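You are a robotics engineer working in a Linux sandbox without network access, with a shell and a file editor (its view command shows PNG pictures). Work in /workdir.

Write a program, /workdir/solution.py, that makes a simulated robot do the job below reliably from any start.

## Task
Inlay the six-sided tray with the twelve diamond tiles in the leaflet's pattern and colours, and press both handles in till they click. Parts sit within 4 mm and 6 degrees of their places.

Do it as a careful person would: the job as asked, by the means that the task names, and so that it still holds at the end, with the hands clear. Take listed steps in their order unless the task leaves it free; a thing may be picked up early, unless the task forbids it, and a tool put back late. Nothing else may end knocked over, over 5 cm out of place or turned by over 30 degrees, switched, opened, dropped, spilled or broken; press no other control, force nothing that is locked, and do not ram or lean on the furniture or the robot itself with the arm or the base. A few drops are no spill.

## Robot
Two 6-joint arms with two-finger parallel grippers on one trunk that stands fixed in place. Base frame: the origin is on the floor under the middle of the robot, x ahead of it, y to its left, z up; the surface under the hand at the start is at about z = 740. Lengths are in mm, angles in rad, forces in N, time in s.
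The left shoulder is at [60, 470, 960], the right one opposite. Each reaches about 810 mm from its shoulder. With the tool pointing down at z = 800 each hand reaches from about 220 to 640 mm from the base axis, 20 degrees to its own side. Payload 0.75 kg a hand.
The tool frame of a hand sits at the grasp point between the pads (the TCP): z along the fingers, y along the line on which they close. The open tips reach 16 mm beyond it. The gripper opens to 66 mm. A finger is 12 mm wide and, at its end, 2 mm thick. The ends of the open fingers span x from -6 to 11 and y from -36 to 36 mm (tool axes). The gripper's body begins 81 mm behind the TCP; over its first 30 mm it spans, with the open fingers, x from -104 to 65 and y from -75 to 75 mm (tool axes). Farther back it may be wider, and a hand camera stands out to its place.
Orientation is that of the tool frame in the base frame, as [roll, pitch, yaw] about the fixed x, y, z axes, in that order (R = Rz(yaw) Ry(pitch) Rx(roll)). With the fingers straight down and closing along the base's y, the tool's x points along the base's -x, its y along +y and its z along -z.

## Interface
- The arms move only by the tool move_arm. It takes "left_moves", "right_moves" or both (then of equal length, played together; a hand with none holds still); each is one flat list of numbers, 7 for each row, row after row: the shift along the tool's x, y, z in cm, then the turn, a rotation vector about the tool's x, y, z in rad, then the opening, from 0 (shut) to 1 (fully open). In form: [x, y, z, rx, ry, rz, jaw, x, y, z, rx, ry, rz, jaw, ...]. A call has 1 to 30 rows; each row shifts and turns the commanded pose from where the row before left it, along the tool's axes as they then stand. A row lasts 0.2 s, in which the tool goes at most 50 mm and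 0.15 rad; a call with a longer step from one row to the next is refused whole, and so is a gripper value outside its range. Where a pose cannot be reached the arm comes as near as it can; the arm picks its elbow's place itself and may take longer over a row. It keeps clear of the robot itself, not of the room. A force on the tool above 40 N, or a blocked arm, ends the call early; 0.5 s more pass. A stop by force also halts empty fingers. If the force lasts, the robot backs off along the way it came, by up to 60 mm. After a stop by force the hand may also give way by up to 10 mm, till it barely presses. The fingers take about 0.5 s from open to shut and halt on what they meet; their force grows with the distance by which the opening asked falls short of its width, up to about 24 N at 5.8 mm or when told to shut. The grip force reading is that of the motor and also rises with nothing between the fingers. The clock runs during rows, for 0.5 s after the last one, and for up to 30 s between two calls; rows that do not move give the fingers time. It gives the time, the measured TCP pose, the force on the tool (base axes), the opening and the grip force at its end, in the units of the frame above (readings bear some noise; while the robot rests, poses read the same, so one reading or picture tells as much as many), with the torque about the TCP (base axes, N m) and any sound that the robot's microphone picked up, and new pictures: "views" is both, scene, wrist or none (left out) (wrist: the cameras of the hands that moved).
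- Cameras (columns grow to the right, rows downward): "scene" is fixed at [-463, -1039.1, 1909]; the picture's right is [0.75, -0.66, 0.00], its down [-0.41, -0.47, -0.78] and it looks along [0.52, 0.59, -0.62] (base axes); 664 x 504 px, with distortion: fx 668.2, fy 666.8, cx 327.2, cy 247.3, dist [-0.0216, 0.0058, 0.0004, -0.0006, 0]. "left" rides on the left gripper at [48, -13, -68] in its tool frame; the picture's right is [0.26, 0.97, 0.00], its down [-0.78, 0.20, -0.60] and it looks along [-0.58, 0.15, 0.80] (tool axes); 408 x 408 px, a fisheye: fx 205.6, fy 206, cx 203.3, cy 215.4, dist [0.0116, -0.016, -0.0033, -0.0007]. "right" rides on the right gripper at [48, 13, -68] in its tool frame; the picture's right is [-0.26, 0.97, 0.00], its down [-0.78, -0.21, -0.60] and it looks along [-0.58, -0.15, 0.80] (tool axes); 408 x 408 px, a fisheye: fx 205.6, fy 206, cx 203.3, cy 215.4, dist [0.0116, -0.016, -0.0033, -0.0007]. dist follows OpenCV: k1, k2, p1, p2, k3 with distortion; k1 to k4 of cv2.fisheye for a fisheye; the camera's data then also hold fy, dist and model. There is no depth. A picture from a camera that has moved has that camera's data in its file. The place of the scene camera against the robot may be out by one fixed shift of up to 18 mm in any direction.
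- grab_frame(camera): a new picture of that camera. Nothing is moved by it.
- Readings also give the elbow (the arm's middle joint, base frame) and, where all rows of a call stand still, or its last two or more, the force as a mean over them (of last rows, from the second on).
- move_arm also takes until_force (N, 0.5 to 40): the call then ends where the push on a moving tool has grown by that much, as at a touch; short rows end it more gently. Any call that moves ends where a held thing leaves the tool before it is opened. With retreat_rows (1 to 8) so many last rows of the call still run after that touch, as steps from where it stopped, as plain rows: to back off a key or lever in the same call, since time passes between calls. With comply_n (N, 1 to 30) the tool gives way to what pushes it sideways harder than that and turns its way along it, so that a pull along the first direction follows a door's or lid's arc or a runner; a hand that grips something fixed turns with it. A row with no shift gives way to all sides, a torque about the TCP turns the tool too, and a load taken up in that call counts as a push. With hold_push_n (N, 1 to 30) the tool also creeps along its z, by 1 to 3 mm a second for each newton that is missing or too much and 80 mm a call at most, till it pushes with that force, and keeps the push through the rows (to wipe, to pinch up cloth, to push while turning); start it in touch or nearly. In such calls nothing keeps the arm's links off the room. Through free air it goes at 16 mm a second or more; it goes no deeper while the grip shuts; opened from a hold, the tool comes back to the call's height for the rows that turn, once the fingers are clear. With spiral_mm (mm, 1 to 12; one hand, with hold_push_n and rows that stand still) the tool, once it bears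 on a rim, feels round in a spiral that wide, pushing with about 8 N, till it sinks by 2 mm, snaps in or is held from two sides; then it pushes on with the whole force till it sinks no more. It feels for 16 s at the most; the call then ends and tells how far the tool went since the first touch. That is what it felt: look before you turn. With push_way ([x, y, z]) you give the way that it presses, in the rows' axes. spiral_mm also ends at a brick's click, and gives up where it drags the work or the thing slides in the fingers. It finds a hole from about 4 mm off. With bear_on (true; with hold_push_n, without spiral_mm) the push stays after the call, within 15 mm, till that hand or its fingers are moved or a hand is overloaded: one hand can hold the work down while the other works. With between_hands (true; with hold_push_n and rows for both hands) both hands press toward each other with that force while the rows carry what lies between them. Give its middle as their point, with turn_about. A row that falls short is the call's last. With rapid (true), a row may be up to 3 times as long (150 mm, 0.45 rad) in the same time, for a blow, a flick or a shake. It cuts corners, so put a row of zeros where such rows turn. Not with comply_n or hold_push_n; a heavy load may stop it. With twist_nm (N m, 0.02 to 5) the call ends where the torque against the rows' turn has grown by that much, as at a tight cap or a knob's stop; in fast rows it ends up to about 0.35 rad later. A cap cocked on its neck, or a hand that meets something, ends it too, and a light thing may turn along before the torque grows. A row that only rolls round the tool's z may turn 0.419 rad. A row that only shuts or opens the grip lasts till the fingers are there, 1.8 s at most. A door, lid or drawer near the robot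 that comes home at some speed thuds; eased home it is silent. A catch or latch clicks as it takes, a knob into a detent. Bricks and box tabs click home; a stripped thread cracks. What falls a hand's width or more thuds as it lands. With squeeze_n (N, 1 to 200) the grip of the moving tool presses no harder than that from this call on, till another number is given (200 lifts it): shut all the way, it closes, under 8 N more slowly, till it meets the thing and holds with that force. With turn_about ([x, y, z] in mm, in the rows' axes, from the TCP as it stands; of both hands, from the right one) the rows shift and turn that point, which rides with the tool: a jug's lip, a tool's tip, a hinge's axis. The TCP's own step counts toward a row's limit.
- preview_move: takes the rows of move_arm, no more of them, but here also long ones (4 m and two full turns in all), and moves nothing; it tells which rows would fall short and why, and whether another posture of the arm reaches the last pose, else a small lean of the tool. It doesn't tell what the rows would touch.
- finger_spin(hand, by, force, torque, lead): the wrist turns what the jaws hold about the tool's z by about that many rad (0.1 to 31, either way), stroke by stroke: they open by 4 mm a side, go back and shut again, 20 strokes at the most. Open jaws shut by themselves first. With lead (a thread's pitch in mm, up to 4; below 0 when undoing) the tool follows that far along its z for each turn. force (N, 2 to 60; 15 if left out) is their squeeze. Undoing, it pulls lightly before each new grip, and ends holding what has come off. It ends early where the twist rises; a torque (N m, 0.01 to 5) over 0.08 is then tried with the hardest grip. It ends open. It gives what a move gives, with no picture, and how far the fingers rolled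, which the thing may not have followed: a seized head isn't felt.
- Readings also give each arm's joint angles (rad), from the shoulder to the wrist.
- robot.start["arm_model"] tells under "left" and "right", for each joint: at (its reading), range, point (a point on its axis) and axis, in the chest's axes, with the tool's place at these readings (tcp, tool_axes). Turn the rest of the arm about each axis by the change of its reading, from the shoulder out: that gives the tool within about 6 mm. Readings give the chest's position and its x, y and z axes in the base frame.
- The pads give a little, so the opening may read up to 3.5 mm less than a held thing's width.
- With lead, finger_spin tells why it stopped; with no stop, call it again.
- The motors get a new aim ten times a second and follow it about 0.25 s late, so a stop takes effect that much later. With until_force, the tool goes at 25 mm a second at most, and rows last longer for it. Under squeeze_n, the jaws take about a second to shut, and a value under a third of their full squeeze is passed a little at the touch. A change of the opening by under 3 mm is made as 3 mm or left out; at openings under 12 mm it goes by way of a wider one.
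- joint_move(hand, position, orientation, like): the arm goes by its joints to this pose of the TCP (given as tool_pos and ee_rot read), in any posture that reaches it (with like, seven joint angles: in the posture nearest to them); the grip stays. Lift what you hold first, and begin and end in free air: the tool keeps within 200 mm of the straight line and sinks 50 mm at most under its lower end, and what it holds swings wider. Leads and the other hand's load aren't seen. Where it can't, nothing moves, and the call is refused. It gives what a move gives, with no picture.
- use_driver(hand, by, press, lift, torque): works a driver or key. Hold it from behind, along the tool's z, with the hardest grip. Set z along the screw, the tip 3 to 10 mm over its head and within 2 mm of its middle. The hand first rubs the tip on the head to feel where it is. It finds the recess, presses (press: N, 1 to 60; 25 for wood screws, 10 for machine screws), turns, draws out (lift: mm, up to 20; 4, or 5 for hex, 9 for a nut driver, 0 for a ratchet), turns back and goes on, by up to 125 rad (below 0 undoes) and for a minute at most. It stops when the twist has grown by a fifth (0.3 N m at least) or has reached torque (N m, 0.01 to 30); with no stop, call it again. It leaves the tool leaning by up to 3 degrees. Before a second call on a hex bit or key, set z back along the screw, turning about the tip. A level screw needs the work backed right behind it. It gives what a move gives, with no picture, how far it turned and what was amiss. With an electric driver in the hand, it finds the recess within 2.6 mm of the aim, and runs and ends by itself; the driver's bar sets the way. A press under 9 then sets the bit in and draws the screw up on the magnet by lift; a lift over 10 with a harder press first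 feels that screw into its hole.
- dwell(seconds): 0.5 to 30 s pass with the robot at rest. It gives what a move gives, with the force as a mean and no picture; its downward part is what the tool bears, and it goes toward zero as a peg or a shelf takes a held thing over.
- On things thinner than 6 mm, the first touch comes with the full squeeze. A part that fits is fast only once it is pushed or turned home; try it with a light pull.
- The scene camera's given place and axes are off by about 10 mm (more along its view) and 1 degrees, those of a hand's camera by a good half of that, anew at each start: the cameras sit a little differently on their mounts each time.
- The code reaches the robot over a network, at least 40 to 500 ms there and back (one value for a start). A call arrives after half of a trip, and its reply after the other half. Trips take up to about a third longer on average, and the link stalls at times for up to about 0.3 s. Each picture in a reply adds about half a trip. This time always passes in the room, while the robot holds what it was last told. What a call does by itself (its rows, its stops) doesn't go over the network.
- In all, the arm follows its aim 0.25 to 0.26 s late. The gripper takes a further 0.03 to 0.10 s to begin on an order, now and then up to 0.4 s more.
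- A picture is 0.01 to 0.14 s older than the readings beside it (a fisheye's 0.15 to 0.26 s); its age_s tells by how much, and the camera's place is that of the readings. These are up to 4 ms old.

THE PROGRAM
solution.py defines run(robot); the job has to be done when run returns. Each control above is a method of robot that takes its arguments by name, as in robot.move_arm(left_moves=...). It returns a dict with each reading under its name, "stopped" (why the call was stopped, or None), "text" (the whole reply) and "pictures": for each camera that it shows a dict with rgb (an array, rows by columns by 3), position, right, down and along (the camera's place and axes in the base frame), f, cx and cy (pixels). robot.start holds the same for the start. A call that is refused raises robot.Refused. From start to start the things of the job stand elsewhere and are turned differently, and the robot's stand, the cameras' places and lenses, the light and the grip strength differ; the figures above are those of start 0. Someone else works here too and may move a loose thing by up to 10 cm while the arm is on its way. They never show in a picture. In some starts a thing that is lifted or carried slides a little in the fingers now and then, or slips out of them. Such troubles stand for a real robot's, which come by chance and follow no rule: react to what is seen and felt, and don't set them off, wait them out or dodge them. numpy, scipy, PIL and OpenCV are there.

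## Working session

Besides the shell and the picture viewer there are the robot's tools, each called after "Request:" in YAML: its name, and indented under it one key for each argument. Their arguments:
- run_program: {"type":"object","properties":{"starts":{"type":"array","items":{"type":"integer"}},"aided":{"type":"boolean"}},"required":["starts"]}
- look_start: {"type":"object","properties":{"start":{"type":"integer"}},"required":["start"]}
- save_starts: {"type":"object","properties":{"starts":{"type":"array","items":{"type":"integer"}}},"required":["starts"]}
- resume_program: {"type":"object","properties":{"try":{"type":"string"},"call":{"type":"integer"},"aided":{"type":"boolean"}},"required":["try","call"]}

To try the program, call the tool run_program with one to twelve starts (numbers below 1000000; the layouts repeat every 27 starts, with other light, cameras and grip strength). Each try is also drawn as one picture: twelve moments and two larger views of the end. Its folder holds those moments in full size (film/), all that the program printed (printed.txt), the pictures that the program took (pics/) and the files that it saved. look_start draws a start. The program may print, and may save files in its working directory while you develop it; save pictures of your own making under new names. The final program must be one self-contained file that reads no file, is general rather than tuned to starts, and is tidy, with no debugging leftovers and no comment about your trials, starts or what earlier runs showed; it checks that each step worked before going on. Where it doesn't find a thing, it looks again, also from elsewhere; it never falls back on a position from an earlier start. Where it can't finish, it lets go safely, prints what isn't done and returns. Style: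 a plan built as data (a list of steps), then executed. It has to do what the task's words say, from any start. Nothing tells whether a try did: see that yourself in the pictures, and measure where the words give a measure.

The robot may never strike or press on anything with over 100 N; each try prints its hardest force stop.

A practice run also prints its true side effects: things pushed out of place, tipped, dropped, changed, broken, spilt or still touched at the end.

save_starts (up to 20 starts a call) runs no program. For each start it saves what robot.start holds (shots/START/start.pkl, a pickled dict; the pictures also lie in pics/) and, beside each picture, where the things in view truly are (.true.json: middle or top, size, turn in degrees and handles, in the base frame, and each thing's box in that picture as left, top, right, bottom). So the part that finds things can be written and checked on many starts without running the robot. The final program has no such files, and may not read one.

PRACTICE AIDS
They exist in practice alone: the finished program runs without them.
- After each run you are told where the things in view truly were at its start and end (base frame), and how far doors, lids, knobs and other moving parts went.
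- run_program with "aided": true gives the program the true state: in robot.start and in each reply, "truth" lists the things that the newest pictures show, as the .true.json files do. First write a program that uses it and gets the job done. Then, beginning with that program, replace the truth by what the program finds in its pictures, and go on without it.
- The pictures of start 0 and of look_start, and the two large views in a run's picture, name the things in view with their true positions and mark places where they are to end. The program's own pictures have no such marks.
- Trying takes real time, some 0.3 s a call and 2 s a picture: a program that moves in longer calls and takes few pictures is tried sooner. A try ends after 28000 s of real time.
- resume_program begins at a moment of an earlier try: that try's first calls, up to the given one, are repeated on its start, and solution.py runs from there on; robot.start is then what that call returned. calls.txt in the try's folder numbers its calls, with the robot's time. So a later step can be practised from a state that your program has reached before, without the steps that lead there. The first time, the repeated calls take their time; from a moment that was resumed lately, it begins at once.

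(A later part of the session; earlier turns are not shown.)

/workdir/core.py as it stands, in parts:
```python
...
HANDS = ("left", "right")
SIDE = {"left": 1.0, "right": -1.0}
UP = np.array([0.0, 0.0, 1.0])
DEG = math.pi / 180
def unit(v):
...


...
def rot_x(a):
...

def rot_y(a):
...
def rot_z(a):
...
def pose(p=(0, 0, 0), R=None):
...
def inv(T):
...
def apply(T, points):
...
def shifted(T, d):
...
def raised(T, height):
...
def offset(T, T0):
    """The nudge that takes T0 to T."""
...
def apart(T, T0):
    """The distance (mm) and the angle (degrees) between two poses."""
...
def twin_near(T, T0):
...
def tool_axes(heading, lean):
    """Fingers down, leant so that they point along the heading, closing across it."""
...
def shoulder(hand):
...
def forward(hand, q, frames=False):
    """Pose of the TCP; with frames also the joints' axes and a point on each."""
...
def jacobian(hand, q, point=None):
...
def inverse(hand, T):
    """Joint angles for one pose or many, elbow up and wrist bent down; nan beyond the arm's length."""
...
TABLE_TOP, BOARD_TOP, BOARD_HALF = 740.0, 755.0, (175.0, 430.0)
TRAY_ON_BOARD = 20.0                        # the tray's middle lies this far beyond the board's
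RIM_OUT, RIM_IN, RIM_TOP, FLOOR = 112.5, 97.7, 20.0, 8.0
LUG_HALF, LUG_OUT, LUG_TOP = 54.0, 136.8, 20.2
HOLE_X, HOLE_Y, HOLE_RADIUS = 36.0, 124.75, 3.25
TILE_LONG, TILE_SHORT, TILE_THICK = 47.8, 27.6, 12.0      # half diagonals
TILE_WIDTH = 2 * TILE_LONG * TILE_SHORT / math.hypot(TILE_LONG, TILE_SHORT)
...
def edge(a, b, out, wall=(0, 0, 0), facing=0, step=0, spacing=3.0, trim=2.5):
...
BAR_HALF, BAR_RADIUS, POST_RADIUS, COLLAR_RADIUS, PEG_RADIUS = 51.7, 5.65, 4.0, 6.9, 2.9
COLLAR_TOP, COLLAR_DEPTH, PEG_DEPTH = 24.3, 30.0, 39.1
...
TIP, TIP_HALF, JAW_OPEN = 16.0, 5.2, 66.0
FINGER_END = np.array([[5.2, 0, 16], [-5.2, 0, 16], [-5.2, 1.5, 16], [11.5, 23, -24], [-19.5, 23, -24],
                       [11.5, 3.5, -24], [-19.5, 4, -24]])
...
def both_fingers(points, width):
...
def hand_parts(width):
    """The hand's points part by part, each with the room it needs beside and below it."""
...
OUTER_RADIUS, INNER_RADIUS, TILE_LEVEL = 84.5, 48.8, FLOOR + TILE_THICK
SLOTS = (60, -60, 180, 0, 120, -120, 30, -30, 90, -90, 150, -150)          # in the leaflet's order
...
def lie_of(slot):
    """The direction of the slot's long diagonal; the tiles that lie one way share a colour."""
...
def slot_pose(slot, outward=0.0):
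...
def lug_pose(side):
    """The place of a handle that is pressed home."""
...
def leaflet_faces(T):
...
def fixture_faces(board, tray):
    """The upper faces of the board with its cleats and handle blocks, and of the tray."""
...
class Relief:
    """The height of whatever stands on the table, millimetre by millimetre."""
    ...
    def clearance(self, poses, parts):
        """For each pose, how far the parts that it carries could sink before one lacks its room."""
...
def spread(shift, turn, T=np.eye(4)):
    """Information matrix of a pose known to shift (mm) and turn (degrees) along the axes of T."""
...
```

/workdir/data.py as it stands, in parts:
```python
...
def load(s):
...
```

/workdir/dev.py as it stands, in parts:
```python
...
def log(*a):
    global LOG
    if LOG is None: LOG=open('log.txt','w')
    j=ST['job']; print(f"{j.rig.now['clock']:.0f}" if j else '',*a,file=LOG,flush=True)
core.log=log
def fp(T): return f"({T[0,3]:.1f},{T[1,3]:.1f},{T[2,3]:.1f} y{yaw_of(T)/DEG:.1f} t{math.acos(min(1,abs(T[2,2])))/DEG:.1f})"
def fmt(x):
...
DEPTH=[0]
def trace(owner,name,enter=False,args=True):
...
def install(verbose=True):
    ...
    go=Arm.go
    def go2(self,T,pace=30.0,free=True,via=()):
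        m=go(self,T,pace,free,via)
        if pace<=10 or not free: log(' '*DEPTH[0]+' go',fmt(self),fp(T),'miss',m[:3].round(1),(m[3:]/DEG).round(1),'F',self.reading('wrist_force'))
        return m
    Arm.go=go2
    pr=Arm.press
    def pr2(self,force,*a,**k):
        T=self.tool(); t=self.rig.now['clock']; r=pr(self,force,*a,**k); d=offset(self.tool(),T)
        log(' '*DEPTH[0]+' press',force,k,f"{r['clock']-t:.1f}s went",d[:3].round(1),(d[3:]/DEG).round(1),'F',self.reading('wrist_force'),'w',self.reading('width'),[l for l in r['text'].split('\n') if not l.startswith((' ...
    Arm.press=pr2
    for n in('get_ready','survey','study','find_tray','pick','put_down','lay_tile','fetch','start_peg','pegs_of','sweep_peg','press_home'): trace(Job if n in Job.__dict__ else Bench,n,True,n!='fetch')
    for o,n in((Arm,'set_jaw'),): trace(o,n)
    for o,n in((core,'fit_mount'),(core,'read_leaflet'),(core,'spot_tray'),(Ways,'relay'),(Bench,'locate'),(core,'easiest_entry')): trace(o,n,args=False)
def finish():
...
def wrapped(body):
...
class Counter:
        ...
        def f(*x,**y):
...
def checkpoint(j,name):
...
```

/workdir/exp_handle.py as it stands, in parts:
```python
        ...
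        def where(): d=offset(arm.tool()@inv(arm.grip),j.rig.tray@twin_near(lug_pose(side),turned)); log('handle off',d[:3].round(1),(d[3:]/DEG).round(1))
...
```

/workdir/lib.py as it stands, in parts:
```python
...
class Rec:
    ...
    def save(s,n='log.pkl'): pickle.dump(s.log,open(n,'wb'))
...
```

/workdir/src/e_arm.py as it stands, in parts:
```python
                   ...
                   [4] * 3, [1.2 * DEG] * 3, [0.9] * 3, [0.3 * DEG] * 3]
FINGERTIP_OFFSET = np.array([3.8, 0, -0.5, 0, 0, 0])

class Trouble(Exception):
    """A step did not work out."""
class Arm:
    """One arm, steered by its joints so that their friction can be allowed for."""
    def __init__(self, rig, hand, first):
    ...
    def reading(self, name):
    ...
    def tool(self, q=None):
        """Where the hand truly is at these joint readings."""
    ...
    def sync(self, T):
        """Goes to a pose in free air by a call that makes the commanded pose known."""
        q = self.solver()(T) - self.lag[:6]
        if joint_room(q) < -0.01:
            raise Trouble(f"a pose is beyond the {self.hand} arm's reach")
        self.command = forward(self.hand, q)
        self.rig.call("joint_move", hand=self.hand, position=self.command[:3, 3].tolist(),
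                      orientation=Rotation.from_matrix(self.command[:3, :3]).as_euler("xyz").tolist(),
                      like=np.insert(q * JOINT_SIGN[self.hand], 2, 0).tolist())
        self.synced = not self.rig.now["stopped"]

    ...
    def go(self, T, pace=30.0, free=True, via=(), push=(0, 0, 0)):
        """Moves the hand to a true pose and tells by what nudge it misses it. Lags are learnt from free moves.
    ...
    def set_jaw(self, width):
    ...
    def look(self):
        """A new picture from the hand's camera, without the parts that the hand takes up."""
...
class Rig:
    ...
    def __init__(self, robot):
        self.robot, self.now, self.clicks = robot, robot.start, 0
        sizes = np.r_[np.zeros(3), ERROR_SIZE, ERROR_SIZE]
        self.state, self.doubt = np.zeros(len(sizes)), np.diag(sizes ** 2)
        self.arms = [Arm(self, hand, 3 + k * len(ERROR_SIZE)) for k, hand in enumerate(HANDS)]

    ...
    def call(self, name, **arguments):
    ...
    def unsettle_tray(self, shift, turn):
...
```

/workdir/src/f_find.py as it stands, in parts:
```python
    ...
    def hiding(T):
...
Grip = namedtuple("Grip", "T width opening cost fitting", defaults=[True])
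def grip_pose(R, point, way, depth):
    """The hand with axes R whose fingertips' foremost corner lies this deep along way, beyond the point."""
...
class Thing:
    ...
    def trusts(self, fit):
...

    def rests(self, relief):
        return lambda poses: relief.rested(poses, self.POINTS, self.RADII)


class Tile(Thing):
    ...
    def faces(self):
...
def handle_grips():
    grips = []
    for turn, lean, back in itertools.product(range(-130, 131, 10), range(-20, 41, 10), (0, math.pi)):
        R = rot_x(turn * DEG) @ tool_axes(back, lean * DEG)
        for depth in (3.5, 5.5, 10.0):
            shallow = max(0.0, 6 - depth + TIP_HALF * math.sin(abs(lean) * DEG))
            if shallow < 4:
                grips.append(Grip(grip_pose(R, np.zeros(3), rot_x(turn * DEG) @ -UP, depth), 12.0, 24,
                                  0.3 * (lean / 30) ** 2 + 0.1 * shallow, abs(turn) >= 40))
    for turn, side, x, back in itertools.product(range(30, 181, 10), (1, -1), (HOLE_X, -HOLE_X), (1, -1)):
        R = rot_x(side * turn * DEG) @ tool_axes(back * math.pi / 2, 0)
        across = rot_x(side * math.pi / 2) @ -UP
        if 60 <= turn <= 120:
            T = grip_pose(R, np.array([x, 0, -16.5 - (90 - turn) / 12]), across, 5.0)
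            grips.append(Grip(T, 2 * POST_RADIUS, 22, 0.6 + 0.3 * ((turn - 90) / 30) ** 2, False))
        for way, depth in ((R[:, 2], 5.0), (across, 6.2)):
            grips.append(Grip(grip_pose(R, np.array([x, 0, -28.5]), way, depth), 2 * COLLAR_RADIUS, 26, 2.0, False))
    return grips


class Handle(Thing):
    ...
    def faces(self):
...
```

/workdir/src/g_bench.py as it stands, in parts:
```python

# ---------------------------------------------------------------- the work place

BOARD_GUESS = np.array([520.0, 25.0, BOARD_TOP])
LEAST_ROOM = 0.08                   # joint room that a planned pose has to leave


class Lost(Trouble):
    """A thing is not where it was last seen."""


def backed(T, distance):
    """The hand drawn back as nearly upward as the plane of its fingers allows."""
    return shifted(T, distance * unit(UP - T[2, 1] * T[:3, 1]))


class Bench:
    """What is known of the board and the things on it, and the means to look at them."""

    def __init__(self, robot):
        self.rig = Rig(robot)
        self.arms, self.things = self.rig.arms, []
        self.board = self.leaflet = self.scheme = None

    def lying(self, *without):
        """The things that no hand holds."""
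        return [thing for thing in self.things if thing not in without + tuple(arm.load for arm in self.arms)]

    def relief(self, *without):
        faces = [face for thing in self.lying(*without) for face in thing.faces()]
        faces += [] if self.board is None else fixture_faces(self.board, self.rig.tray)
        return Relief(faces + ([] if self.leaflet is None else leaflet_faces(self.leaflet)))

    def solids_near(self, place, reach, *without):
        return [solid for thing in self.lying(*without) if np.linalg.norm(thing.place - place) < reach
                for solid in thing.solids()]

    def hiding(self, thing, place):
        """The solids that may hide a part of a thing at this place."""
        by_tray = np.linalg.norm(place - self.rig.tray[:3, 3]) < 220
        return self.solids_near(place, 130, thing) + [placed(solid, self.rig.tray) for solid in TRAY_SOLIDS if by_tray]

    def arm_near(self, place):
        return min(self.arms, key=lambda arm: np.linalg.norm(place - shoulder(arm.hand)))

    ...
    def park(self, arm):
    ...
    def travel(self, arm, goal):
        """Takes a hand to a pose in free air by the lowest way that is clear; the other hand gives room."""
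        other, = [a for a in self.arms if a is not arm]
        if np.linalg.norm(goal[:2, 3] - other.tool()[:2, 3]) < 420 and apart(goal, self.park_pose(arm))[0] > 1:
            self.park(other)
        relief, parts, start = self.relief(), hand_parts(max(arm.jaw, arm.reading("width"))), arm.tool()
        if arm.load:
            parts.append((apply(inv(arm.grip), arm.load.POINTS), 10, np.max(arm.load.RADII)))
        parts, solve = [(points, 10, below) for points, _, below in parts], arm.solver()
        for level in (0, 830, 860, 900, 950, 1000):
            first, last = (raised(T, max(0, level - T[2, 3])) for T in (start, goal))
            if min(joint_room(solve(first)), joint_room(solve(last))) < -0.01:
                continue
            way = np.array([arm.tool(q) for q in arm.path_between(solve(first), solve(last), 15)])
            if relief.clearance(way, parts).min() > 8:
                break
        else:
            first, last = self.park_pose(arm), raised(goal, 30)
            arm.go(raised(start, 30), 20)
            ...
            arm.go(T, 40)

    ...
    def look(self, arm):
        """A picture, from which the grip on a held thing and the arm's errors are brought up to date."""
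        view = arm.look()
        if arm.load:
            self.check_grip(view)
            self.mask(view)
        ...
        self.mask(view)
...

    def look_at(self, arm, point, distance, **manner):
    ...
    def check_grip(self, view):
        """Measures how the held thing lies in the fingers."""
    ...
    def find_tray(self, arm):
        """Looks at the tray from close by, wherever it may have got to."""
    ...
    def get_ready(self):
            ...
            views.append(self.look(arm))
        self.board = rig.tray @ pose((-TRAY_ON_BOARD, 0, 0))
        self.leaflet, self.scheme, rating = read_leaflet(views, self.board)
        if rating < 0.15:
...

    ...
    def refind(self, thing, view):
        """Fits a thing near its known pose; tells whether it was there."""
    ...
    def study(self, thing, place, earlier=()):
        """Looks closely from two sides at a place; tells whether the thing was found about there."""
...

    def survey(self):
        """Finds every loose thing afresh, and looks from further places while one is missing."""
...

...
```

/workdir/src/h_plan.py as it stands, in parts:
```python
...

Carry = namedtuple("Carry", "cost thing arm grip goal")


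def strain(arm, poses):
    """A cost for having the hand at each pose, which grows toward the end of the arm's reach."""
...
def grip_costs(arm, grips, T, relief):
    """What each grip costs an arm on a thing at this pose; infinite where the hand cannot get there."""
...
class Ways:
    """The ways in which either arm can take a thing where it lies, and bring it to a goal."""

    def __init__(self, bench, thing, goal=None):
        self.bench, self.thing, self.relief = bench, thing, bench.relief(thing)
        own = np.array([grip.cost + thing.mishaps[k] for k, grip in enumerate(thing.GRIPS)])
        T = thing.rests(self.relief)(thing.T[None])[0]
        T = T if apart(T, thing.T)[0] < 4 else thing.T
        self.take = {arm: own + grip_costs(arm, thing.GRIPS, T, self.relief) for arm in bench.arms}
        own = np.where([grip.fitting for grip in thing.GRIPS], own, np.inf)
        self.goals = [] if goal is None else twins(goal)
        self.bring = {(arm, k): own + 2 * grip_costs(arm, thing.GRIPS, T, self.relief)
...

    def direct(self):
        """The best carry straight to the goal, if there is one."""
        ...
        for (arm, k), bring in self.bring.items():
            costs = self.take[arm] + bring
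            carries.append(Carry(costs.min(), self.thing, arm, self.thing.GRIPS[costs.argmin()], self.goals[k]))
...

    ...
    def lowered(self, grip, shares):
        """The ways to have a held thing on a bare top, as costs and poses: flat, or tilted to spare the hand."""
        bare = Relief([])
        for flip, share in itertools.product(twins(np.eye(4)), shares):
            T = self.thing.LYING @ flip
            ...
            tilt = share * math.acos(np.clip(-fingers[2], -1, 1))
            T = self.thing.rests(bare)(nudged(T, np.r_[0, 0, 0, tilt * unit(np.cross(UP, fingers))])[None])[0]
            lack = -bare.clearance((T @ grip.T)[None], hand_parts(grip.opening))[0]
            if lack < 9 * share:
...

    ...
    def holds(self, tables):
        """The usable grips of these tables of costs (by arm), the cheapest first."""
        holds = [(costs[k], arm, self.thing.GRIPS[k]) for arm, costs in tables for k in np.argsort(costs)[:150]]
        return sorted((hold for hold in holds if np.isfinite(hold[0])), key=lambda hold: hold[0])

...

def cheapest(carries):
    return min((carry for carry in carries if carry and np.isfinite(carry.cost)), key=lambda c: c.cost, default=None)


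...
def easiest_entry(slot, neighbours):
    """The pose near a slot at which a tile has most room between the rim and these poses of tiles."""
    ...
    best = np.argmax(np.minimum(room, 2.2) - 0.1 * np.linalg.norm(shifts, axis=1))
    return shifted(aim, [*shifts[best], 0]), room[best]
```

View /workdir/v/m.png

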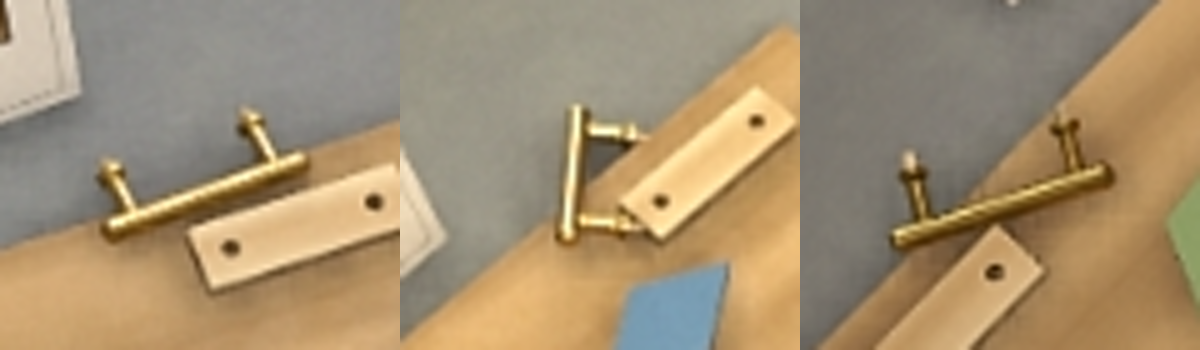

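```bash
cd /workdir && python - <<'EOF'
p='src/h_plan.py'; s=open(p).read()
old=s[s.index("    def __init__(self, bench, thing, goal=None):"):s.index("        own = np.where([grip.fitting")]
new='''    def __init__(self, bench, thing, goal=None):
        self.bench, self.thing, self.relief = bench, thing, bench.relief(thing)
        own = np.array([grip.cost for grip in thing.GRIPS])
        T = thing.rests(self.relief)(thing.T[None])[0]
        T = T if apart(T, thing.T)[0] < 4 else thing.T
        self.take = {arm: own + thing.mishaps + grip_costs(arm, thing.GRIPS, T, self.relief)
                     for arm in bench.arms if thing in bench.lying() and not bench.burdens(thing)}
'''
s=s.replace(old,new)
s=s.replace("costs = self.take[arm] + bring","costs = self.take.get(arm, np.inf) + bring")
s=s.replace("for k in np.argsort(costs)[:150]]\n        return sorted((hold for hold in holds if np.isfinite(hold[0])), key=lambda hold: hold[0])","for k in np.flatnonzero(np.isfinite(costs))]\n        return sorted(holds, key=lambda hold: hold[0])")
s=s.replace("        bare = Relief([])\n","").replace("self.thing.rests(bare)","self.thing.rests(BARE)").replace("-bare.clearance","-BARE.clearance")
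s=s.replace('''Carry = namedtuple("Carry", "cost thing arm grip goal")
''','''Carry = namedtuple("Carry", "cost thing arm grip goal")
BARE = Relief([])
''')
s=s.replace('''def cheapest(carries):''','''def easiest(arms, poses):
    """The arm, and the one of these poses, with which the hand is most upright and has reach to spare."""
    poses = np.array(poses)
    costs = np.array([np.maximum(strain(arm, poses), strain(arm, pose(50 * UP) @ poses)) + 1 + poses[:, 2, 2] for arm in arms])
    if np.isinf(costs.min()):
        raise Trouble("a place is out of reach")
    return arms[costs.min(1).argmin()], poses[costs.min(0).argmin()]


def cheapest(carries):''')
open(p,'w').write(s)

p='src/f_find.py'; s=open(p).read()
s=s.replace('''        for depth in (3.5, 5.5, 10.0):
            shallow = max(0.0, 6 - depth + TIP_HALF * math.sin(abs(lean) * DEG))
            if shallow < 4:
                grips.append(Grip(grip_pose(R, np.zeros(3), rot_x(turn * DEG) @ -UP, depth), 12.0, 24,
                                  0.3 * (lean / 30) ** 2 + 0.1 * shallow, abs(turn) >= 40))
''','''        for depth, x in itertools.product((3.5, 5.5, 10.0), (0, 20, -20)):
            shallow = max(0.0, 6 - depth + TIP_HALF * math.sin(abs(lean) * DEG))
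            if shallow < 4 and (x == 0 or depth == 5.5):
                grips.append(Grip(grip_pose(R, np.array([x, 0, 0]), rot_x(turn * DEG) @ -UP, depth), 12.0, 24,
                                  0.3 * (lean / 30) ** 2 + 0.1 * shallow + abs(x) / 50, abs(turn) >= 40 and x == 0))
''')
s=s.replace('''    def rests(self, relief):''','''    def shun(self, grip):
        """Makes a grip that has failed, and those like it, dearer."""
        self.mishaps += [0.5 * np.less(apart(other.T, grip.T), (12, 16)).all() for other in self.GRIPS]

    def rests(self, relief):''')
open(p,'w').write(s)

p='src/g_bench.py'; s=open(p).read()
s=s.replace('''    def arm_near(self, place):''','''    def burdens(self, thing):
        """The things that lie on this one."""
        points = apply(thing.T, thing.POINTS)
        return [other for other in self.lying(thing) if np.linalg.norm(other.place - thing.place) < 110
                and other.place[2] > thing.place[2] + 2
                and (Relief(other.faces()).height(points) > thing.place[2] + 6).sum() > 3]

    def arm_near(self, place):''')
s=s.replace('''        self.board = self.leaflet = self.scheme = None
''','''        self.leaflet = self.scheme = None

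    @property
    def board(self):
        return self.rig.tray @ pose((-TRAY_ON_BOARD, 0, 0))
''')
s=s.replace('''        faces += [] if self.board is None else fixture_faces(self.board, self.rig.tray)
        return Relief(faces + ([] if self.leaflet is None else leaflet_faces(self.leaflet)))''','''        faces += fixture_faces(self.board, self.rig.tray)
        return Relief(faces + ([] if self.leaflet is None else leaflet_faces(self.leaflet)))''')
s=s.replace("        self.board = rig.tray @ pose((-TRAY_ON_BOARD, 0, 0))\n        self.leaflet","        self.leaflet")
s=s.replace('''        other, = [a for a in self.arms if a is not arm]
''','''        other, = [a for a in self.arms if a is not arm]
        if not arm.synced:
            arm.sync(raised(arm.tool(), 40))
''')
open(p,'w').write(s)

open('src/i_job.py','w').write('''

# ---------------------------------------------------------------- the work

NEAR_ENOUGH, BEST_PLACE = 505.0, 492.0          # for the tray's middle, if the hands are to reach all of it


class Job(Bench):
    """The skills of the job. Each step first sees whether it is needed, so it can be done over."""

    first_place = None

    def at_home(self, home):
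        return next((thing for thing in self.things if thing.home == home), None)

    # ---- taking up and putting down

    def pick(self, carry):
        """Takes up a thing; tells False if it lay otherwise than the carry was planned for."""
        thing, arm, grip, planned = carry.thing, carry.arm, carry.grip, carry.thing.T
        arm.jaw = JAW_OPEN
        self.travel(arm, backed(planned @ grip.T, 65))
        if not self.refind(thing, self.look(arm)):
            thing.shun(grip)
            self.find_again(thing)
            return False
        if np.greater(apart(thing.T, planned), (8, 7)).any():
            return False
        arm.jaw = grip.opening
        arm.go(backed(thing.T @ grip.T, 22), 20)
        seen = thing.T
        if not self.refind(thing, self.look(arm)) or np.greater(apart(thing.T, seen), (6, 7)).any():
            thing.T = seen
            return self.give_up(carry)
        arm.go(backed(thing.T @ grip.T, 8), 10)
        T, relief = thing.T @ grip.T, self.relief(thing)
        miss = arm.go(raised(T, max(0, 0.5 - relief.clearance(T[None], hand_parts(grip.opening))[0])), 6, free=False)
        if miss[2] < -4.5:
            return self.give_up(carry)
        if isinstance(thing, Handle) and relief.clearance(T[None], hand_parts(grip.opening))[0] < 2:
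            arm.set_jaw(grip.width + 4)
            arm.go(raised(T, -2.5), 3, free=False)
        width = arm.set_jaw(0)
        if not grip.width - 5 < width < grip.width + 3:
            arm.set_jaw(max(grip.opening, width + 6))
            return self.give_up(carry)
        arm.load, arm.grip, thing.home = thing, inv(thing.T) @ arm.tool(), None
        arm.go(raised(arm.tool(), 45), 12, via=[raised(arm.tool(), 12)])
        return True

    def give_up(self, carry):
        carry.thing.shun(carry.grip)
        self.back_off(carry.arm)
        return False

    def back_off(self, arm, distance=45):
        arm.go(backed(arm.tool(), distance), 15)

    def let_go(self, arm):
        arm.load.T = arm.tool() @ inv(arm.grip)
        arm.load = None
        arm.set_jaw(arm.reading("width") + 9)

    def put_down(self, arm, goal=None, margin=0.0):
        """Lays the held thing on the bare board, if possible so that it can go on to the goal from there."""
        thing, width = arm.load, arm.reading("width")
        holds = [(0.0, arm, Grip(arm.grip, width, width + 9, 0.0))]
        carry = Ways(self, thing, goal).relay(holds) or Ways(self, thing).relay(holds)
        if carry is None:
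            raise Trouble(f"there is no room to put the {thing} down")
        T = raised(carry.goal @ arm.grip, margin)
        self.travel(arm, raised(T, 35))
        arm.go(raised(T, 8), 12)
        arm.go(T, 6, free=False)
        self.let_go(arm)
        self.back_off(arm)
        if abs(carry.goal[2, 2] - thing.LYING[2, 2]) > 0.05:
            self.find_again(thing)

    def shift(self, carry, goal=None):
        """Moves a thing to a better spot on the board; tells whether it could be taken up."""
        if not self.pick(carry):
            return False
        self.look(carry.arm)
        self.put_down(carry.arm, goal)
        return True

    def clear_away(self, things):
        """Moves one of the things to a free spot; tells whether any can be moved."""
        carry = cheapest(Ways(self, thing).relay() for thing in things)
        if carry:
            self.shift(carry)
        return carry is not None

    def fetch(self, stuff, goal):
        """Gets a loose thing into a hand that can bring it to the goal, by way of the board if need be."""
        for _ in range(12):
            things = [thing for thing in self.things if thing.stuff == stuff and thing.home is None]
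            strays = [thing for thing in self.things if thing.in_tray and thing.home is None]
            ways = [Ways(self, thing, goal) for thing in [thing for thing in things if thing in strays] or things]
            if strays and strays[0] not in things and self.clear_away(strays):
                continue
            carry = cheapest(way.direct() for way in ways)
            relay = None if carry else cheapest(way.relay() for way in ways)
            if carry and self.pick(carry):
                return carry
            if relay:
                self.shift(relay, goal)
            elif not carry and not self.clear_away([other for other in self.things if other.home is None and any(
                    0 < np.linalg.norm(other.place - thing.place) < 110 for thing in things)]):
                raise Trouble(f"no {stuff} part can be brought to its place")
        raise Trouble(f"no {stuff} part could be taken up")

    def recover(self):
        """Empties the hands after a setback and takes stock afresh."""
        self.empty_hands()
        if self.scheme:
            self.review_inlay()
            self.survey()

    def empty_hands(self):
        for arm in self.arms:
            if arm.load and arm.reading("width") < 3:
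                arm.load = None
            if not arm.load and arm.jaw == 0:
                arm.set_jaw(arm.reading("width") + 9)
            if arm.tool()[2, 3] < 860:
                arm.sync(backed(arm.tool(), 45))
            if arm.load:
                self.put_down(arm, margin=4.0)

    def stand_clear(self):
        self.empty_hands()
        for arm in self.arms:
            arm.jaw = JAW_OPEN
            self.park(arm)

    # ---- the board

    def haul(self, arm, way, distance):
        """Moves the hand along a straight way with as much force as that takes, within a limit."""
        start, force, trim, gone = arm.tool(), 0.0, np.zeros(3), 0.0
        for _ in range(10 + int(distance / 6)):
            miss = arm.go(shifted(start, min(gone + 12, distance) * way + trim), 4, free=False, push=force * way)[:3]
            moved = arm.tool()[:3, 3] - start[:3, 3]
            gone, force = moved @ way, np.clip(force + 0.55 * (miss @ way - 2), 0, 28)
            trim -= 0.7 * (moved - gone * way)
            if gone > distance - 4:
                break
        arm.go(arm.tool(), free=False)
        self.rig.state[:2] += gone * way[:2]
        self.rig.unsettle_tray(8, 2)

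    def draw_board(self):
        """Draws the board nearer by the tray's rim if the tray's far side is out of reach."""
        self.first_place = self.rig.tray[:3, 3] if self.first_place is None else self.first_place
        if self.rig.tray[0, 3] < NEAR_ENOUGH:
            return
        for _ in range(8):
            if not self.clear_away([thing for thing in self.things if thing.in_tray or not self.on_board(thing)]):
                break
        wall = (RIM_IN + RIM_OUT) / 2
        arm, T = easiest(self.arms, [
            self.rig.tray @ grip_pose(tool_axes(s * heading * DEG, lean * DEG), rot_z(s * 150 * DEG) @ [wall, s * 30, RIM_TOP], -UP, 7.5)
            for s in (1, -1) for heading in (60, -120) for lean in range(-20, 21, 5)])
        local, arm.jaw = inv(self.rig.tray) @ T, 34
        self.travel(arm, raised(T, 45))
        self.look(arm)
        T = self.rig.tray @ local
        arm.go(T, 8, free=False, via=[raised(T, 15)])
        if abs(arm.set_jaw(0) - (RIM_OUT - RIM_IN)) > 4.5:
            raise Trouble("the tray's rim was missed")
        self.haul(arm, np.array([-1.0, 0, 0]), self.rig.tray[0, 3] - BEST_PLACE)
        arm.set_jaw(34)
        self.back_off(arm)
        arm.jaw = JAW_OPEN
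        self.find_tray(arm)
        self.survey()
        if self.rig.tray[0, 3] > NEAR_ENOUGH:
            raise Trouble("the board has not come near enough")

    def return_board(self):
        """Pushes the board back by its near edge."""
        if self.first_place is None or self.first_place[0] - self.rig.tray[0, 3] < 30:
            return
        arm, T = easiest(self.arms, [self.board @ grip_pose(tool_axes(0, 20 * DEG), np.array([-BOARD_HALF[0] - 14, 0, 0]), -UP, 9)])
        arm.jaw = 0
        self.travel(arm, raised(T, 45))
        arm.go(T, 8, free=False, via=[raised(T, 15)])
        self.haul(arm, np.array([1.0, 0, 0]), self.first_place[0] - self.rig.tray[0, 3])
        self.rig.state[0] -= 9
        arm.go(shifted(arm.tool(), (-12, 0, 45)), 15, via=[shifted(arm.tool(), (-12, 0, 5))])
        arm.jaw = JAW_OPEN
        self.find_tray(arm)
        if self.first_place[0] - self.rig.tray[0, 3] > 30:
            raise Trouble("the board has not gone back far enough")

    # ---- the tiles

    def lay_tile(self, slot):
        """Lowers a tile into its slot where it has most room, and pushes it outward against its neighbours."""
        if self.at_home(slot):
            return
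        rig = self.rig
        carry = self.fetch(self.scheme[lie_of(slot)], raised(rig.tray @ slot_pose(slot), 8))
        arm, tile, turned = carry.arm, carry.thing, inv(rig.tray) @ carry.goal
        entry = easiest_entry(slot, [thing.kept for thing in self.lying() if isinstance(thing, Tile) and thing.in_tray])

        def hand_at(local, height):
            return raised(rig.tray @ twin_near(local, turned), height) @ arm.grip

        def lowest():
            return -apply(arm.grip, np.vstack(both_fingers(FINGER_END, TILE_WIDTH)))[:, 2].min()
        self.travel(arm, hand_at(entry, 45))
        self.sight_tray(arm)
        arm.go(hand_at(entry, 24), 10)
        for attempt in range(10):
            aim = shifted(entry, 0.3 * (attempt // 2) * rot_z(2.4 * attempt)[0])
            self.sight_tray(arm)
            arm.go(hand_at(aim, 16), 6)
            arm.go(hand_at(aim, lowest() - 1), 4, free=False)
            self.sight_tray(arm)
            sunk = TILE_THICK - (tile.kept[2, 3] - TILE_LEVEL)
            log('SINK', round(sunk, 1), 'of', round(TILE_THICK - lowest(), 1), offset(tile.kept, twin_near(entry, turned))[:2].round(1), (offset(tile.kept, twin_near(entry, turned))[3:] / DEG).round(1))
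            if sunk > max(2.0, 0.5 * (TILE_THICK - lowest())):
                break
            arm.go(hand_at(entry, 22), 8, free=False)
        else:
            raise Trouble("the tile does not go into its slot")
        arm.go(hand_at(slot_pose(slot, 2.8), lowest()), 3, free=False)
        self.let_go(arm)
        tile.T, tile.home = rig.tray @ twin_near(slot_pose(slot, 1.0), turned), slot
        self.back_off(arm, 45)
        arm.set_jaw(JAW_OPEN)
        view = self.sight_tray(arm)
        for other in self.things:
            if isinstance(other, Tile) and other.home is not None and np.linalg.norm(other.place - tile.place) < 70:
                self.refind(other, view)
        if not (self.refind(tile, view) and is_inlaid(tile)):
            raise Trouble("the tile does not lie well in its slot")

    def sight_tray(self, arm):
        view = self.look(arm)
        if not view.has_tray:
            raise Trouble("the tray cannot be made out")
        return view

    def review_inlay(self):
        """Looks over the laid tiles; one that no view shows in its slot counts as loose again."""
        doubtful = [thing for thing in self.things if isinstance(thing, Tile) and thing.home is not None]
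        for arm, heading in itertools.product(self.arms, (-45, 0)):
            if doubtful:
                view = self.look_at(arm, apply(self.rig.tray, [-15, 15 * arm.side, RIM_TOP]), 165, heading=heading * arm.side * DEG)
                doubtful = [tile for tile in doubtful if not (view.has_tray and self.refind(tile, view) and is_inlaid(tile))]
        for tile in doubtful:
            tile.home = None

    def check_inlay(self):
        """Looks over the whole pattern and makes good what is amiss."""
        self.review_inlay()
        if not all(self.at_home(slot) for slot in SLOTS):
            self.survey()
            for slot in SLOTS:
                self.lay_tile(slot)

    # ---- the handles

    def fit_handle(self, hand):
        """Stands a handle in the lug on this hand's side and presses it in till it clicks."""
        if self.at_home(hand):
            return
        side = SIDE[hand]
        handle = next((thing for thing in self.things if isinstance(thing, Handle) and thing.T[2, 2] > 0.9
                       and apart(thing.T, self.rig.tray @ lug_pose(side))[0] < 20), None)
        if handle is None:
            carry = self.fetch("brass", raised(self.rig.tray @ lug_pose(side), 10))
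            self.start_peg(carry, side)
            handle = carry.thing
        for _ in range(4):
            pegs = self.pegs_of(handle, side)
            if pegs[:, 2].max() < -4:
                self.press_home(side)
                handle.T, handle.home = self.rig.tray @ lug_pose(side), hand
                return
            free = pegs[:, 2].argmax()
            self.sweep_peg(side, PEG_TIPS[free, 0], pegs[free, 1])
        raise Trouble("the handle's second peg does not drop into its hole")

    def start_peg(self, carry, side):
        """Strokes the held handle's visible peg over its hole till it sinks in, and leaves the handle standing."""
        arm, rig = carry.arm, self.rig
        seat, end = twin_near(lug_pose(side), inv(rig.tray) @ carry.goal), np.sign(carry.grip.T[0, 0])
        tip, hole = PEG_TIPS[int(end > 0)], apply(seat, [end * HOLE_X, 0, -COLLAR_DEPTH])
        outward = unit((hole - apply(inv(rig.tray), shoulder(arm.hand))) * [1, 1, 0])

        def aim(along, across, height):
            at = hole + along * outward + across * np.cross(UP, outward) + height * UP
            T = rig.tray @ pose(at, seat[:3, :3] @ rot_y(end * 4 * DEG)) @ pose(-tip) @ arm.grip
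            if self.relief().clearance(T[None], hand_parts(20))[0] < height - 1:
                raise Trouble("the handle has turned too far in the fingers")
            return T
        self.travel(arm, raised(carry.goal @ carry.grip.T, 35))
        for height in (22, 12):
            self.sight_tray(arm)
            arm.go(aim(-2, 0, height), 10)
        self.sight_tray(arm)
        for across in (0, 0, 0, 0.8, -0.8, 0, 1.5, -1.5, 0, 0.8, -0.8, 0):
            arm.go(aim(-2.5, across, 7), 10)
            arm.go(aim(-2.5, across, 3), 5)
            arm.go(aim(2, across, -6), 1.5, free=False, via=[aim(-2.5, across, -4)])
            view = self.sight_tray(arm)
            eye, at = apply(inv(rig.tray), [view.T[:3, 3], apply(arm.load.T, tip)]) - hole
            to_surface = (eye - at) * at[2] / (at[2] - eye[2])
            log('STROKE', across, view.n, at.round(1), (at + to_surface).round(1))
            if at[2] < -2.8 and np.linalg.norm(at[:2]) < 4:
                arm.go(aim(0, 0, -8), 2, free=False)
                self.let_go(arm)
                arm.go(raised(arm.tool() @ pose((0, 0, -40)), 45), 10, via=[arm.tool() @ pose((0, 0, -25))])
                return
            arm.grip = inv(shifted(arm.load.T, rig.tray[:3, :3] @ to_surface)) @ arm.tool()
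            arm.go(raised(arm.tool(), 6), 5, free=False)
        raise Trouble("the handle's peg does not find its hole")

    def pegs_of(self, handle, side):
        """Looks from two sides at a handle on its lug: where its pegs' tips are against their holes."""
        arm, place = self.arms[side < 0], apply(self.rig.tray @ lug_pose(side), -12 * UP)
        views = [self.look_at(arm, place, 135, heading=-side * 80 * DEG, leans=(38, 30, 20)),
                 self.look_at(arm, place, 135, heading=-side * 20 * DEG)]
        seat = self.rig.tray @ lug_pose(side)
        starts = [seat] + [seat @ pose(tip, rot_z(yaw * DEG) @ rot_y(np.sign(tip[0]) * 7 * DEG)) @ pose(-tip)
                           for tip in PEG_TIPS for yaw in (-8, -3, 3, 8)]
        fit = max((handle.fit(views, T, spread(2, 4), solids=self.hiding(handle, place)) for T in starts), key=lambda f: f.merit)
        if not (handle.trusts(fit) and all(view.has_tray for view in views)):
            raise Trouble("the handle does not stand on its lug")
        handle.T = fit.T
        return apply(inv(seat) @ fit.T, PEG_TIPS) - PEG_TIPS * [1, 1, 0] + COLLAR_DEPTH * UP

    def sweep_peg(self, side, x, astray):
        """Shoves the free leg of a standing handle sideways over its hole, into which it drops by its weight."""
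        tray = self.rig.tray
        arm, T = easiest([self.arms[side < 0]], [
            tray @ grip_pose(rot_x(-side * tilt * DEG) @ tool_axes(0, lean * DEG), np.array([x, side * HOLE_Y, LUG_TOP + 5]), -UP, 0)
            for lean in range(0, 31, 5) for tilt in (0, 6)])
        over_leg, across = shifted(T, astray * tray[:3, 1]), math.copysign(1, astray) * tray[:3, 1]
        arm.jaw = 36
        self.travel(arm, raised(over_leg, 55))
        self.look(arm)
        arm.go(shifted(over_leg, 2 * across), 10, via=[raised(over_leg, 20)])
        arm.set_jaw(2 * COLLAR_RADIUS + 4)
        arm.go(shifted(T, 4 * across), 1.2, free=False, via=[shifted(T, -5.5 * across)])
        arm.set_jaw(36)
        arm.go(raised(T, 55), 15)

    def press_home(self, side):
        """Bears ever harder on the middle of a handle's bar with the shut fingers till a click is heard."""
        top = pose(BAR_RADIUS * UP)
        arm, T = easiest([self.arms[side < 0]], [
            self.rig.tray @ lug_pose(side) @ top @ grip_pose(rot_y(-lean * DEG) @ tool_axes(-side * math.pi / 2, 0), np.zeros(3), -UP, 0)
            for lean in range(0, 31, 5)])
        arm.jaw = JAW_OPEN
        self.travel(arm, raised(T, 50))
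        self.look(arm)
        arm.set_jaw(0)
        arm.go(raised(T, 6), 6, via=[raised(T, 20)])
        clicks = self.rig.clicks
        for force in (0, 7, 13, 18, 21, 24, 27, 29, 31, 33, 35):
            miss = arm.go(T, 2, free=False, push=-force * UP)
            if self.rig.clicks > clicks or np.linalg.norm(miss[:3]) > 6 or arm.reading("wrist_force")[2] > 36:
                break
        arm.go(raised(T, 50), 12, free=False, via=[raised(T, 5)])
        if self.rig.clicks == clicks:
            raise Trouble("the handle has not clicked")


def is_inlaid(tile):
    """Whether a tile lies flat in its slot, with something to spare of what the task allows."""
    miss = offset(twin_near(tile.kept, slot_pose(tile.home)), slot_pose(tile.home))
    return np.linalg.norm(miss[:2]) < 3.6 and abs(miss[2]) < 2.8 and np.linalg.norm(miss[3:]) < 5 * DEG


# ---------------------------------------------------------------- the plan

Step = namedtuple("Step", "name skill arguments vital")
PLAN = [Step("find the tray and read the leaflet", "get_ready", (), True),
        Step("find the tiles and the handles", "survey", (), False),
        Step("bring the tray within reach", "draw_board", (), False),
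        *[Step(f"lay the tile at {slot} degrees", "lay_tile", (slot,), False) for slot in SLOTS],
        Step("see that all the tiles lie in their places", "check_inlay", (), False),
        *[Step(f"press the {hand} handle in", "fit_handle", (hand,), False) for hand in HANDS],
        Step("see that the tiles still lie in their places", "check_inlay", (), False),
        Step("put the board back", "return_board", (), False),
        Step("take the hands clear", "stand_clear", (), False)]
ATTEMPTS = 5


def carry_out(job, step):
    """Tries a step till it has worked, taking stock after each setback; tells whether it did."""
    for attempt in range(ATTEMPTS):
        try:
            if attempt:
                job.recover()
            getattr(job, step.skill)(*step.arguments)
            return True
        except Trouble as trouble:
            print(f"{step.name}: {trouble}")
    return False


def run(robot):
    job, undone = Job(robot), []
    for number, step in enumerate(PLAN):
        if not carry_out(job, step):
            undone += PLAN[number:] if step.vital else [step]
            if step.vital:
                break
    print("Not done: " + "; ".join(step.name for step in undone) if undone else "Done.")
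''')
p='src/h_plan.py'; s=open(p).read()
s=s.replace("    return shifted(aim, [*shifts[best], 0]), room[best]","    log('ROOM', room[best].round(1), shifts[best])\n    return shifted(aim, [*shifts[best], 0])")
open(p,'w').write(s)
p='src/g_bench.py'; s=open(p).read()
s=s.replace('''    def survey(self):''','''    def find_again(self, thing):
        if not self.study(thing, thing.place):
            raise Trouble(f"a {thing} has gone from its place")

    def survey(self):''')
s=s.replace('''class Lost(Trouble):
    """A thing is not where it was last seen."""


''','')
s=s.replace('''    def burdens(self, thing):''','''    def on_board(self, thing):
        """Whether a thing lies wholly on the board."""
        return (np.abs(apply(inv(self.board) @ thing.T, thing.POINTS)[:, :2]) < np.array(BOARD_HALF) + 10).all()

    def burdens(self, thing):''')
open(p,'w').write(s)
p='src/e_arm.py'; s=open(p).read()
s=s.replace('''        self.arms = [Arm(''','''        self.state[:2] = TRAY_GUESS[:2]
        self.arms = [Arm(''').replace('''FINGERTIP_OFFSET = np''','''TRAY_GUESS = np.array([520.0, 25.0, BOARD_TOP])
FINGERTIP_OFFSET = np''')
s=s.replace("        self.command = forward(self.hand, q)\n        self.rig.call(\"joint_move\"","        self.command, self.effort = forward(self.hand, q), np.zeros(6)\n        self.rig.call(\"joint_move\"")
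open(p,'w').write(s)
p='src/g_bench.py'; s=open(p).read()
s=s.replace("BOARD_GUESS = np.array([520.0, 25.0, BOARD_TOP])\n","").replace("BOARD_GUESS","TRAY_GUESS")
s=s.replace('''        view = arm.look()
        if arm.load:
            self.check_grip(view)''','''        view = arm.look()
        if arm.load:
            self.check_grip(view)''')
open(p,'w').write(s)

p='dev.py'; s=open(p).read()
old=s[s.index("    def go2("):s.index("    for o,n in((Arm,'set_jaw')")]
new='''    def go2(self,T,pace=30.0,free=True,via=(),push=(0,0,0)):
        m=go(self,T,pace,free,via,push)
        if pace<=10 or not free: log(' '*DEPTH[0]+' go',fmt(self),fp(T),'miss',m[:3].round(1),(m[3:]/DEG).round(1),'F',self.reading('wrist_force'),*(['push',np.round(push,0)] if np.any(push) else []))
        F=np.r_[self.reading('wrist_force'),np.array(self.reading('moment'))*1000]; ST.setdefault('rec',[]).append(np.r_[self.q-inverse(self.hand,self.command)-self.lag[:6],jacobian(self.hand,self.q).T@F,np.linalg.norm(push)])
        return m
    Arm.go=go2
    for n in('get_ready','survey','study','find_tray','pick','put_down','lay_tile','fetch','start_peg','pegs_of','sweep_peg','press_home','recover','draw_board','return_board','review_inlay','fit_handle','clear_away'): trace(Job if n in Job.__dict__ else Bench,n,True,n!='fetch')
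'''
s=s.replace(old,new).replace("(Bench,'locate'),(core,'easiest_entry'))","(Bench,'locate'))")
s=s.replace("    j=ST['job']\n    for t in j.things:","    j=ST['job']; np.save('rec.npy',np.array(ST.get('rec',[])))\n    for t in j.things:")
s+='''
def full(robot,only=None,job=None):
    j=job or Job(robot); und=[]
    for st in PLAN:
        if only and st.skill not in only: continue
        if st.skill in('draw_board','fit_handle') or st.arguments==(30,): checkpoint(j,st.skill+''.join(map(str,st.arguments)))
        if not carry_out(j,st):
            und.append(st.name)
            if st.vital or len(und)>1: break
    print('UNDONE' if und else 'DONE',und); log('UNDONE' if und else 'DONE',und)
'''
open(p,'w').write(s)
EOF
./build.sh; cat > solution.py <<'EOF'
import sys; sys.path.insert(0,'/workdir')
from dev import *
run=wrapped(full)
EOF
python -c "import core"; timeout 250 python t12.py 7
```

```text
Traceback (most recent call last):
  File "/workdir/t12.py", line 9, in <module>
    j=make(s,flip=flip); tx=j.rig.tray[0,3]
  File "/workdir/fake.py", line 15, in make
    j.rig.state[:3]=[tr['centre'][0]-pull,tr['centre'][1],0]; j.board=j.rig.tray@pose((-20,0,0)); j.leaflet=flat_pose(tr['centre'][0]+290,tr['centre'][1],740,0)
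                                                              ^^^^^^^
AttributeError: property 'board' of 'Job' object has no setter
```

Request:
run_program:
  starts: [21]
  aided: true

```text
start 21: the program ran to its end; ended at 2725 s after 1150 calls; force stops 0; side effects: none; picture: runs/025_start21/film.png
truly, at the start (base frame, mm): cream diamond tile middle [400.0, 257.0, 761.0], turned -86.0 degrees; cream diamond tile middle [620.0, -186.0, 761.0], turned -125.0 degrees; cream diamond tile middle [488.0, 428.0, 761.0], turned -96.0 degrees; cream diamond tile middle [498.0, -327.0, 761.0], turned -93.0 degrees; green diamond tile middle [488.0, -207.0, 761.0], turned -95.0 degrees; green diamond tile middle [595.0, 219.0, 761.0], turned -168.0 degrees; green diamond tile middle [586.0, -327.0, 761.0], turned -93.0 degrees; green diamond tile middle [385.0, 422.0, 761.0], turned -6.0 degrees; blue diamond tile middle [586.0, 377.0, 761.0], turned -88.0 degrees; blue diamond tile middle [370.0, -219.0, 761.0], turned 146.0 degrees; blue diamond tile middle [488.0, 257.0, 761.0], turned -86.0 degrees; blue diamond tile middle [368.0, -390.0, 761.0], turned -125.0 degrees; brass handle middle [660.0, 355.0, 781.0], turned 0.0 degrees; brass handle middle [692.0, -391.0, 762.0], turned 94.0 degrees; six-sided tray middle [545.0, 25.0, 765.0], turned -90.0 degrees; inlay carrying board middle [525.0, 25.0, 753.0], turned -90.0 degrees
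truly, at the end (base frame, mm): cream diamond tile middle [395.0, 199.0, 761.0], turned 16.0 degrees; cream diamond tile middle [579.0, -170.0, 761.0], turned -125.0 degrees; cream diamond tile middle [415.0, 43.0, 769.0], turned 91.0 degrees; cream diamond tile middle [463.0, -298.0, 761.0], turned 151.0 degrees; green diamond tile middle [535.0, -29.0, 769.0], turned -148.0 degrees; green diamond tile middle [553.0, 235.0, 761.0], turned -168.0 degrees; green diamond tile middle [547.0, -311.0, 761.0], turned -92.0 degrees; green diamond tile middle [367.0, 420.0, 761.0], turned -75.0 degrees; blue diamond tile middle [546.0, 392.0, 761.0], turned -89.0 degrees; blue diamond tile middle [345.0, -199.0, 761.0], turned -60.0 degrees; blue diamond tile middle [535.0, 116.0, 769.0], turned 155.0 degrees; blue diamond tile middle [369.0, -339.0, 761.0], turned -164.0 degrees; brass handle middle [614.0, 371.0, 781.0], turned 0.0 degrees; brass handle middle [528.0, -203.0, 762.0], turned -180.0 degrees; six-sided tray middle [498.0, 43.0, 765.0], turned -89.0 degrees; inlay carrying board middle [479.0, 42.0, 753.0], turned -90.0 degrees
bring the tray within reach: the handle cannot be made out in the fingers
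bring the tray within reach: the board has not come near enough
lay the tile at 60 degrees: a move was stopped: stopped in row 30 (left hand): the held thing left the tool; the commanded pose is now the measured one
lay the tile at 0 degrees: the tray cannot be made out
lay the tile at 0 degrees: the tray cannot be made out
lay the tile at 0 degrees: the tray cannot be made out
lay the tile at 0 degrees: the tray cannot be made out
lay the tile at 0 degrees: the tray cannot be made out
lay the tile at 120 degrees: a move was stopped: stopped in row 5 (right hand): the held thing left the tool; the commanded pose is now the measured one
lay the tile at 120 degrees: a move was stopped: stopped in row 10 (right hand): the held thing left the tool; the commanded pose is now the measured one
lay the tile at 120 degrees: the cream tile cannot be made out in the fingers
lay the tile at 120 degrees: the cream tile cannot be made out in the fingers
lay the tile at 120 degrees: no green part could be taken up
UNDONE ['lay the tile at 0 degrees', 'lay the tile at 120 degrees']
```

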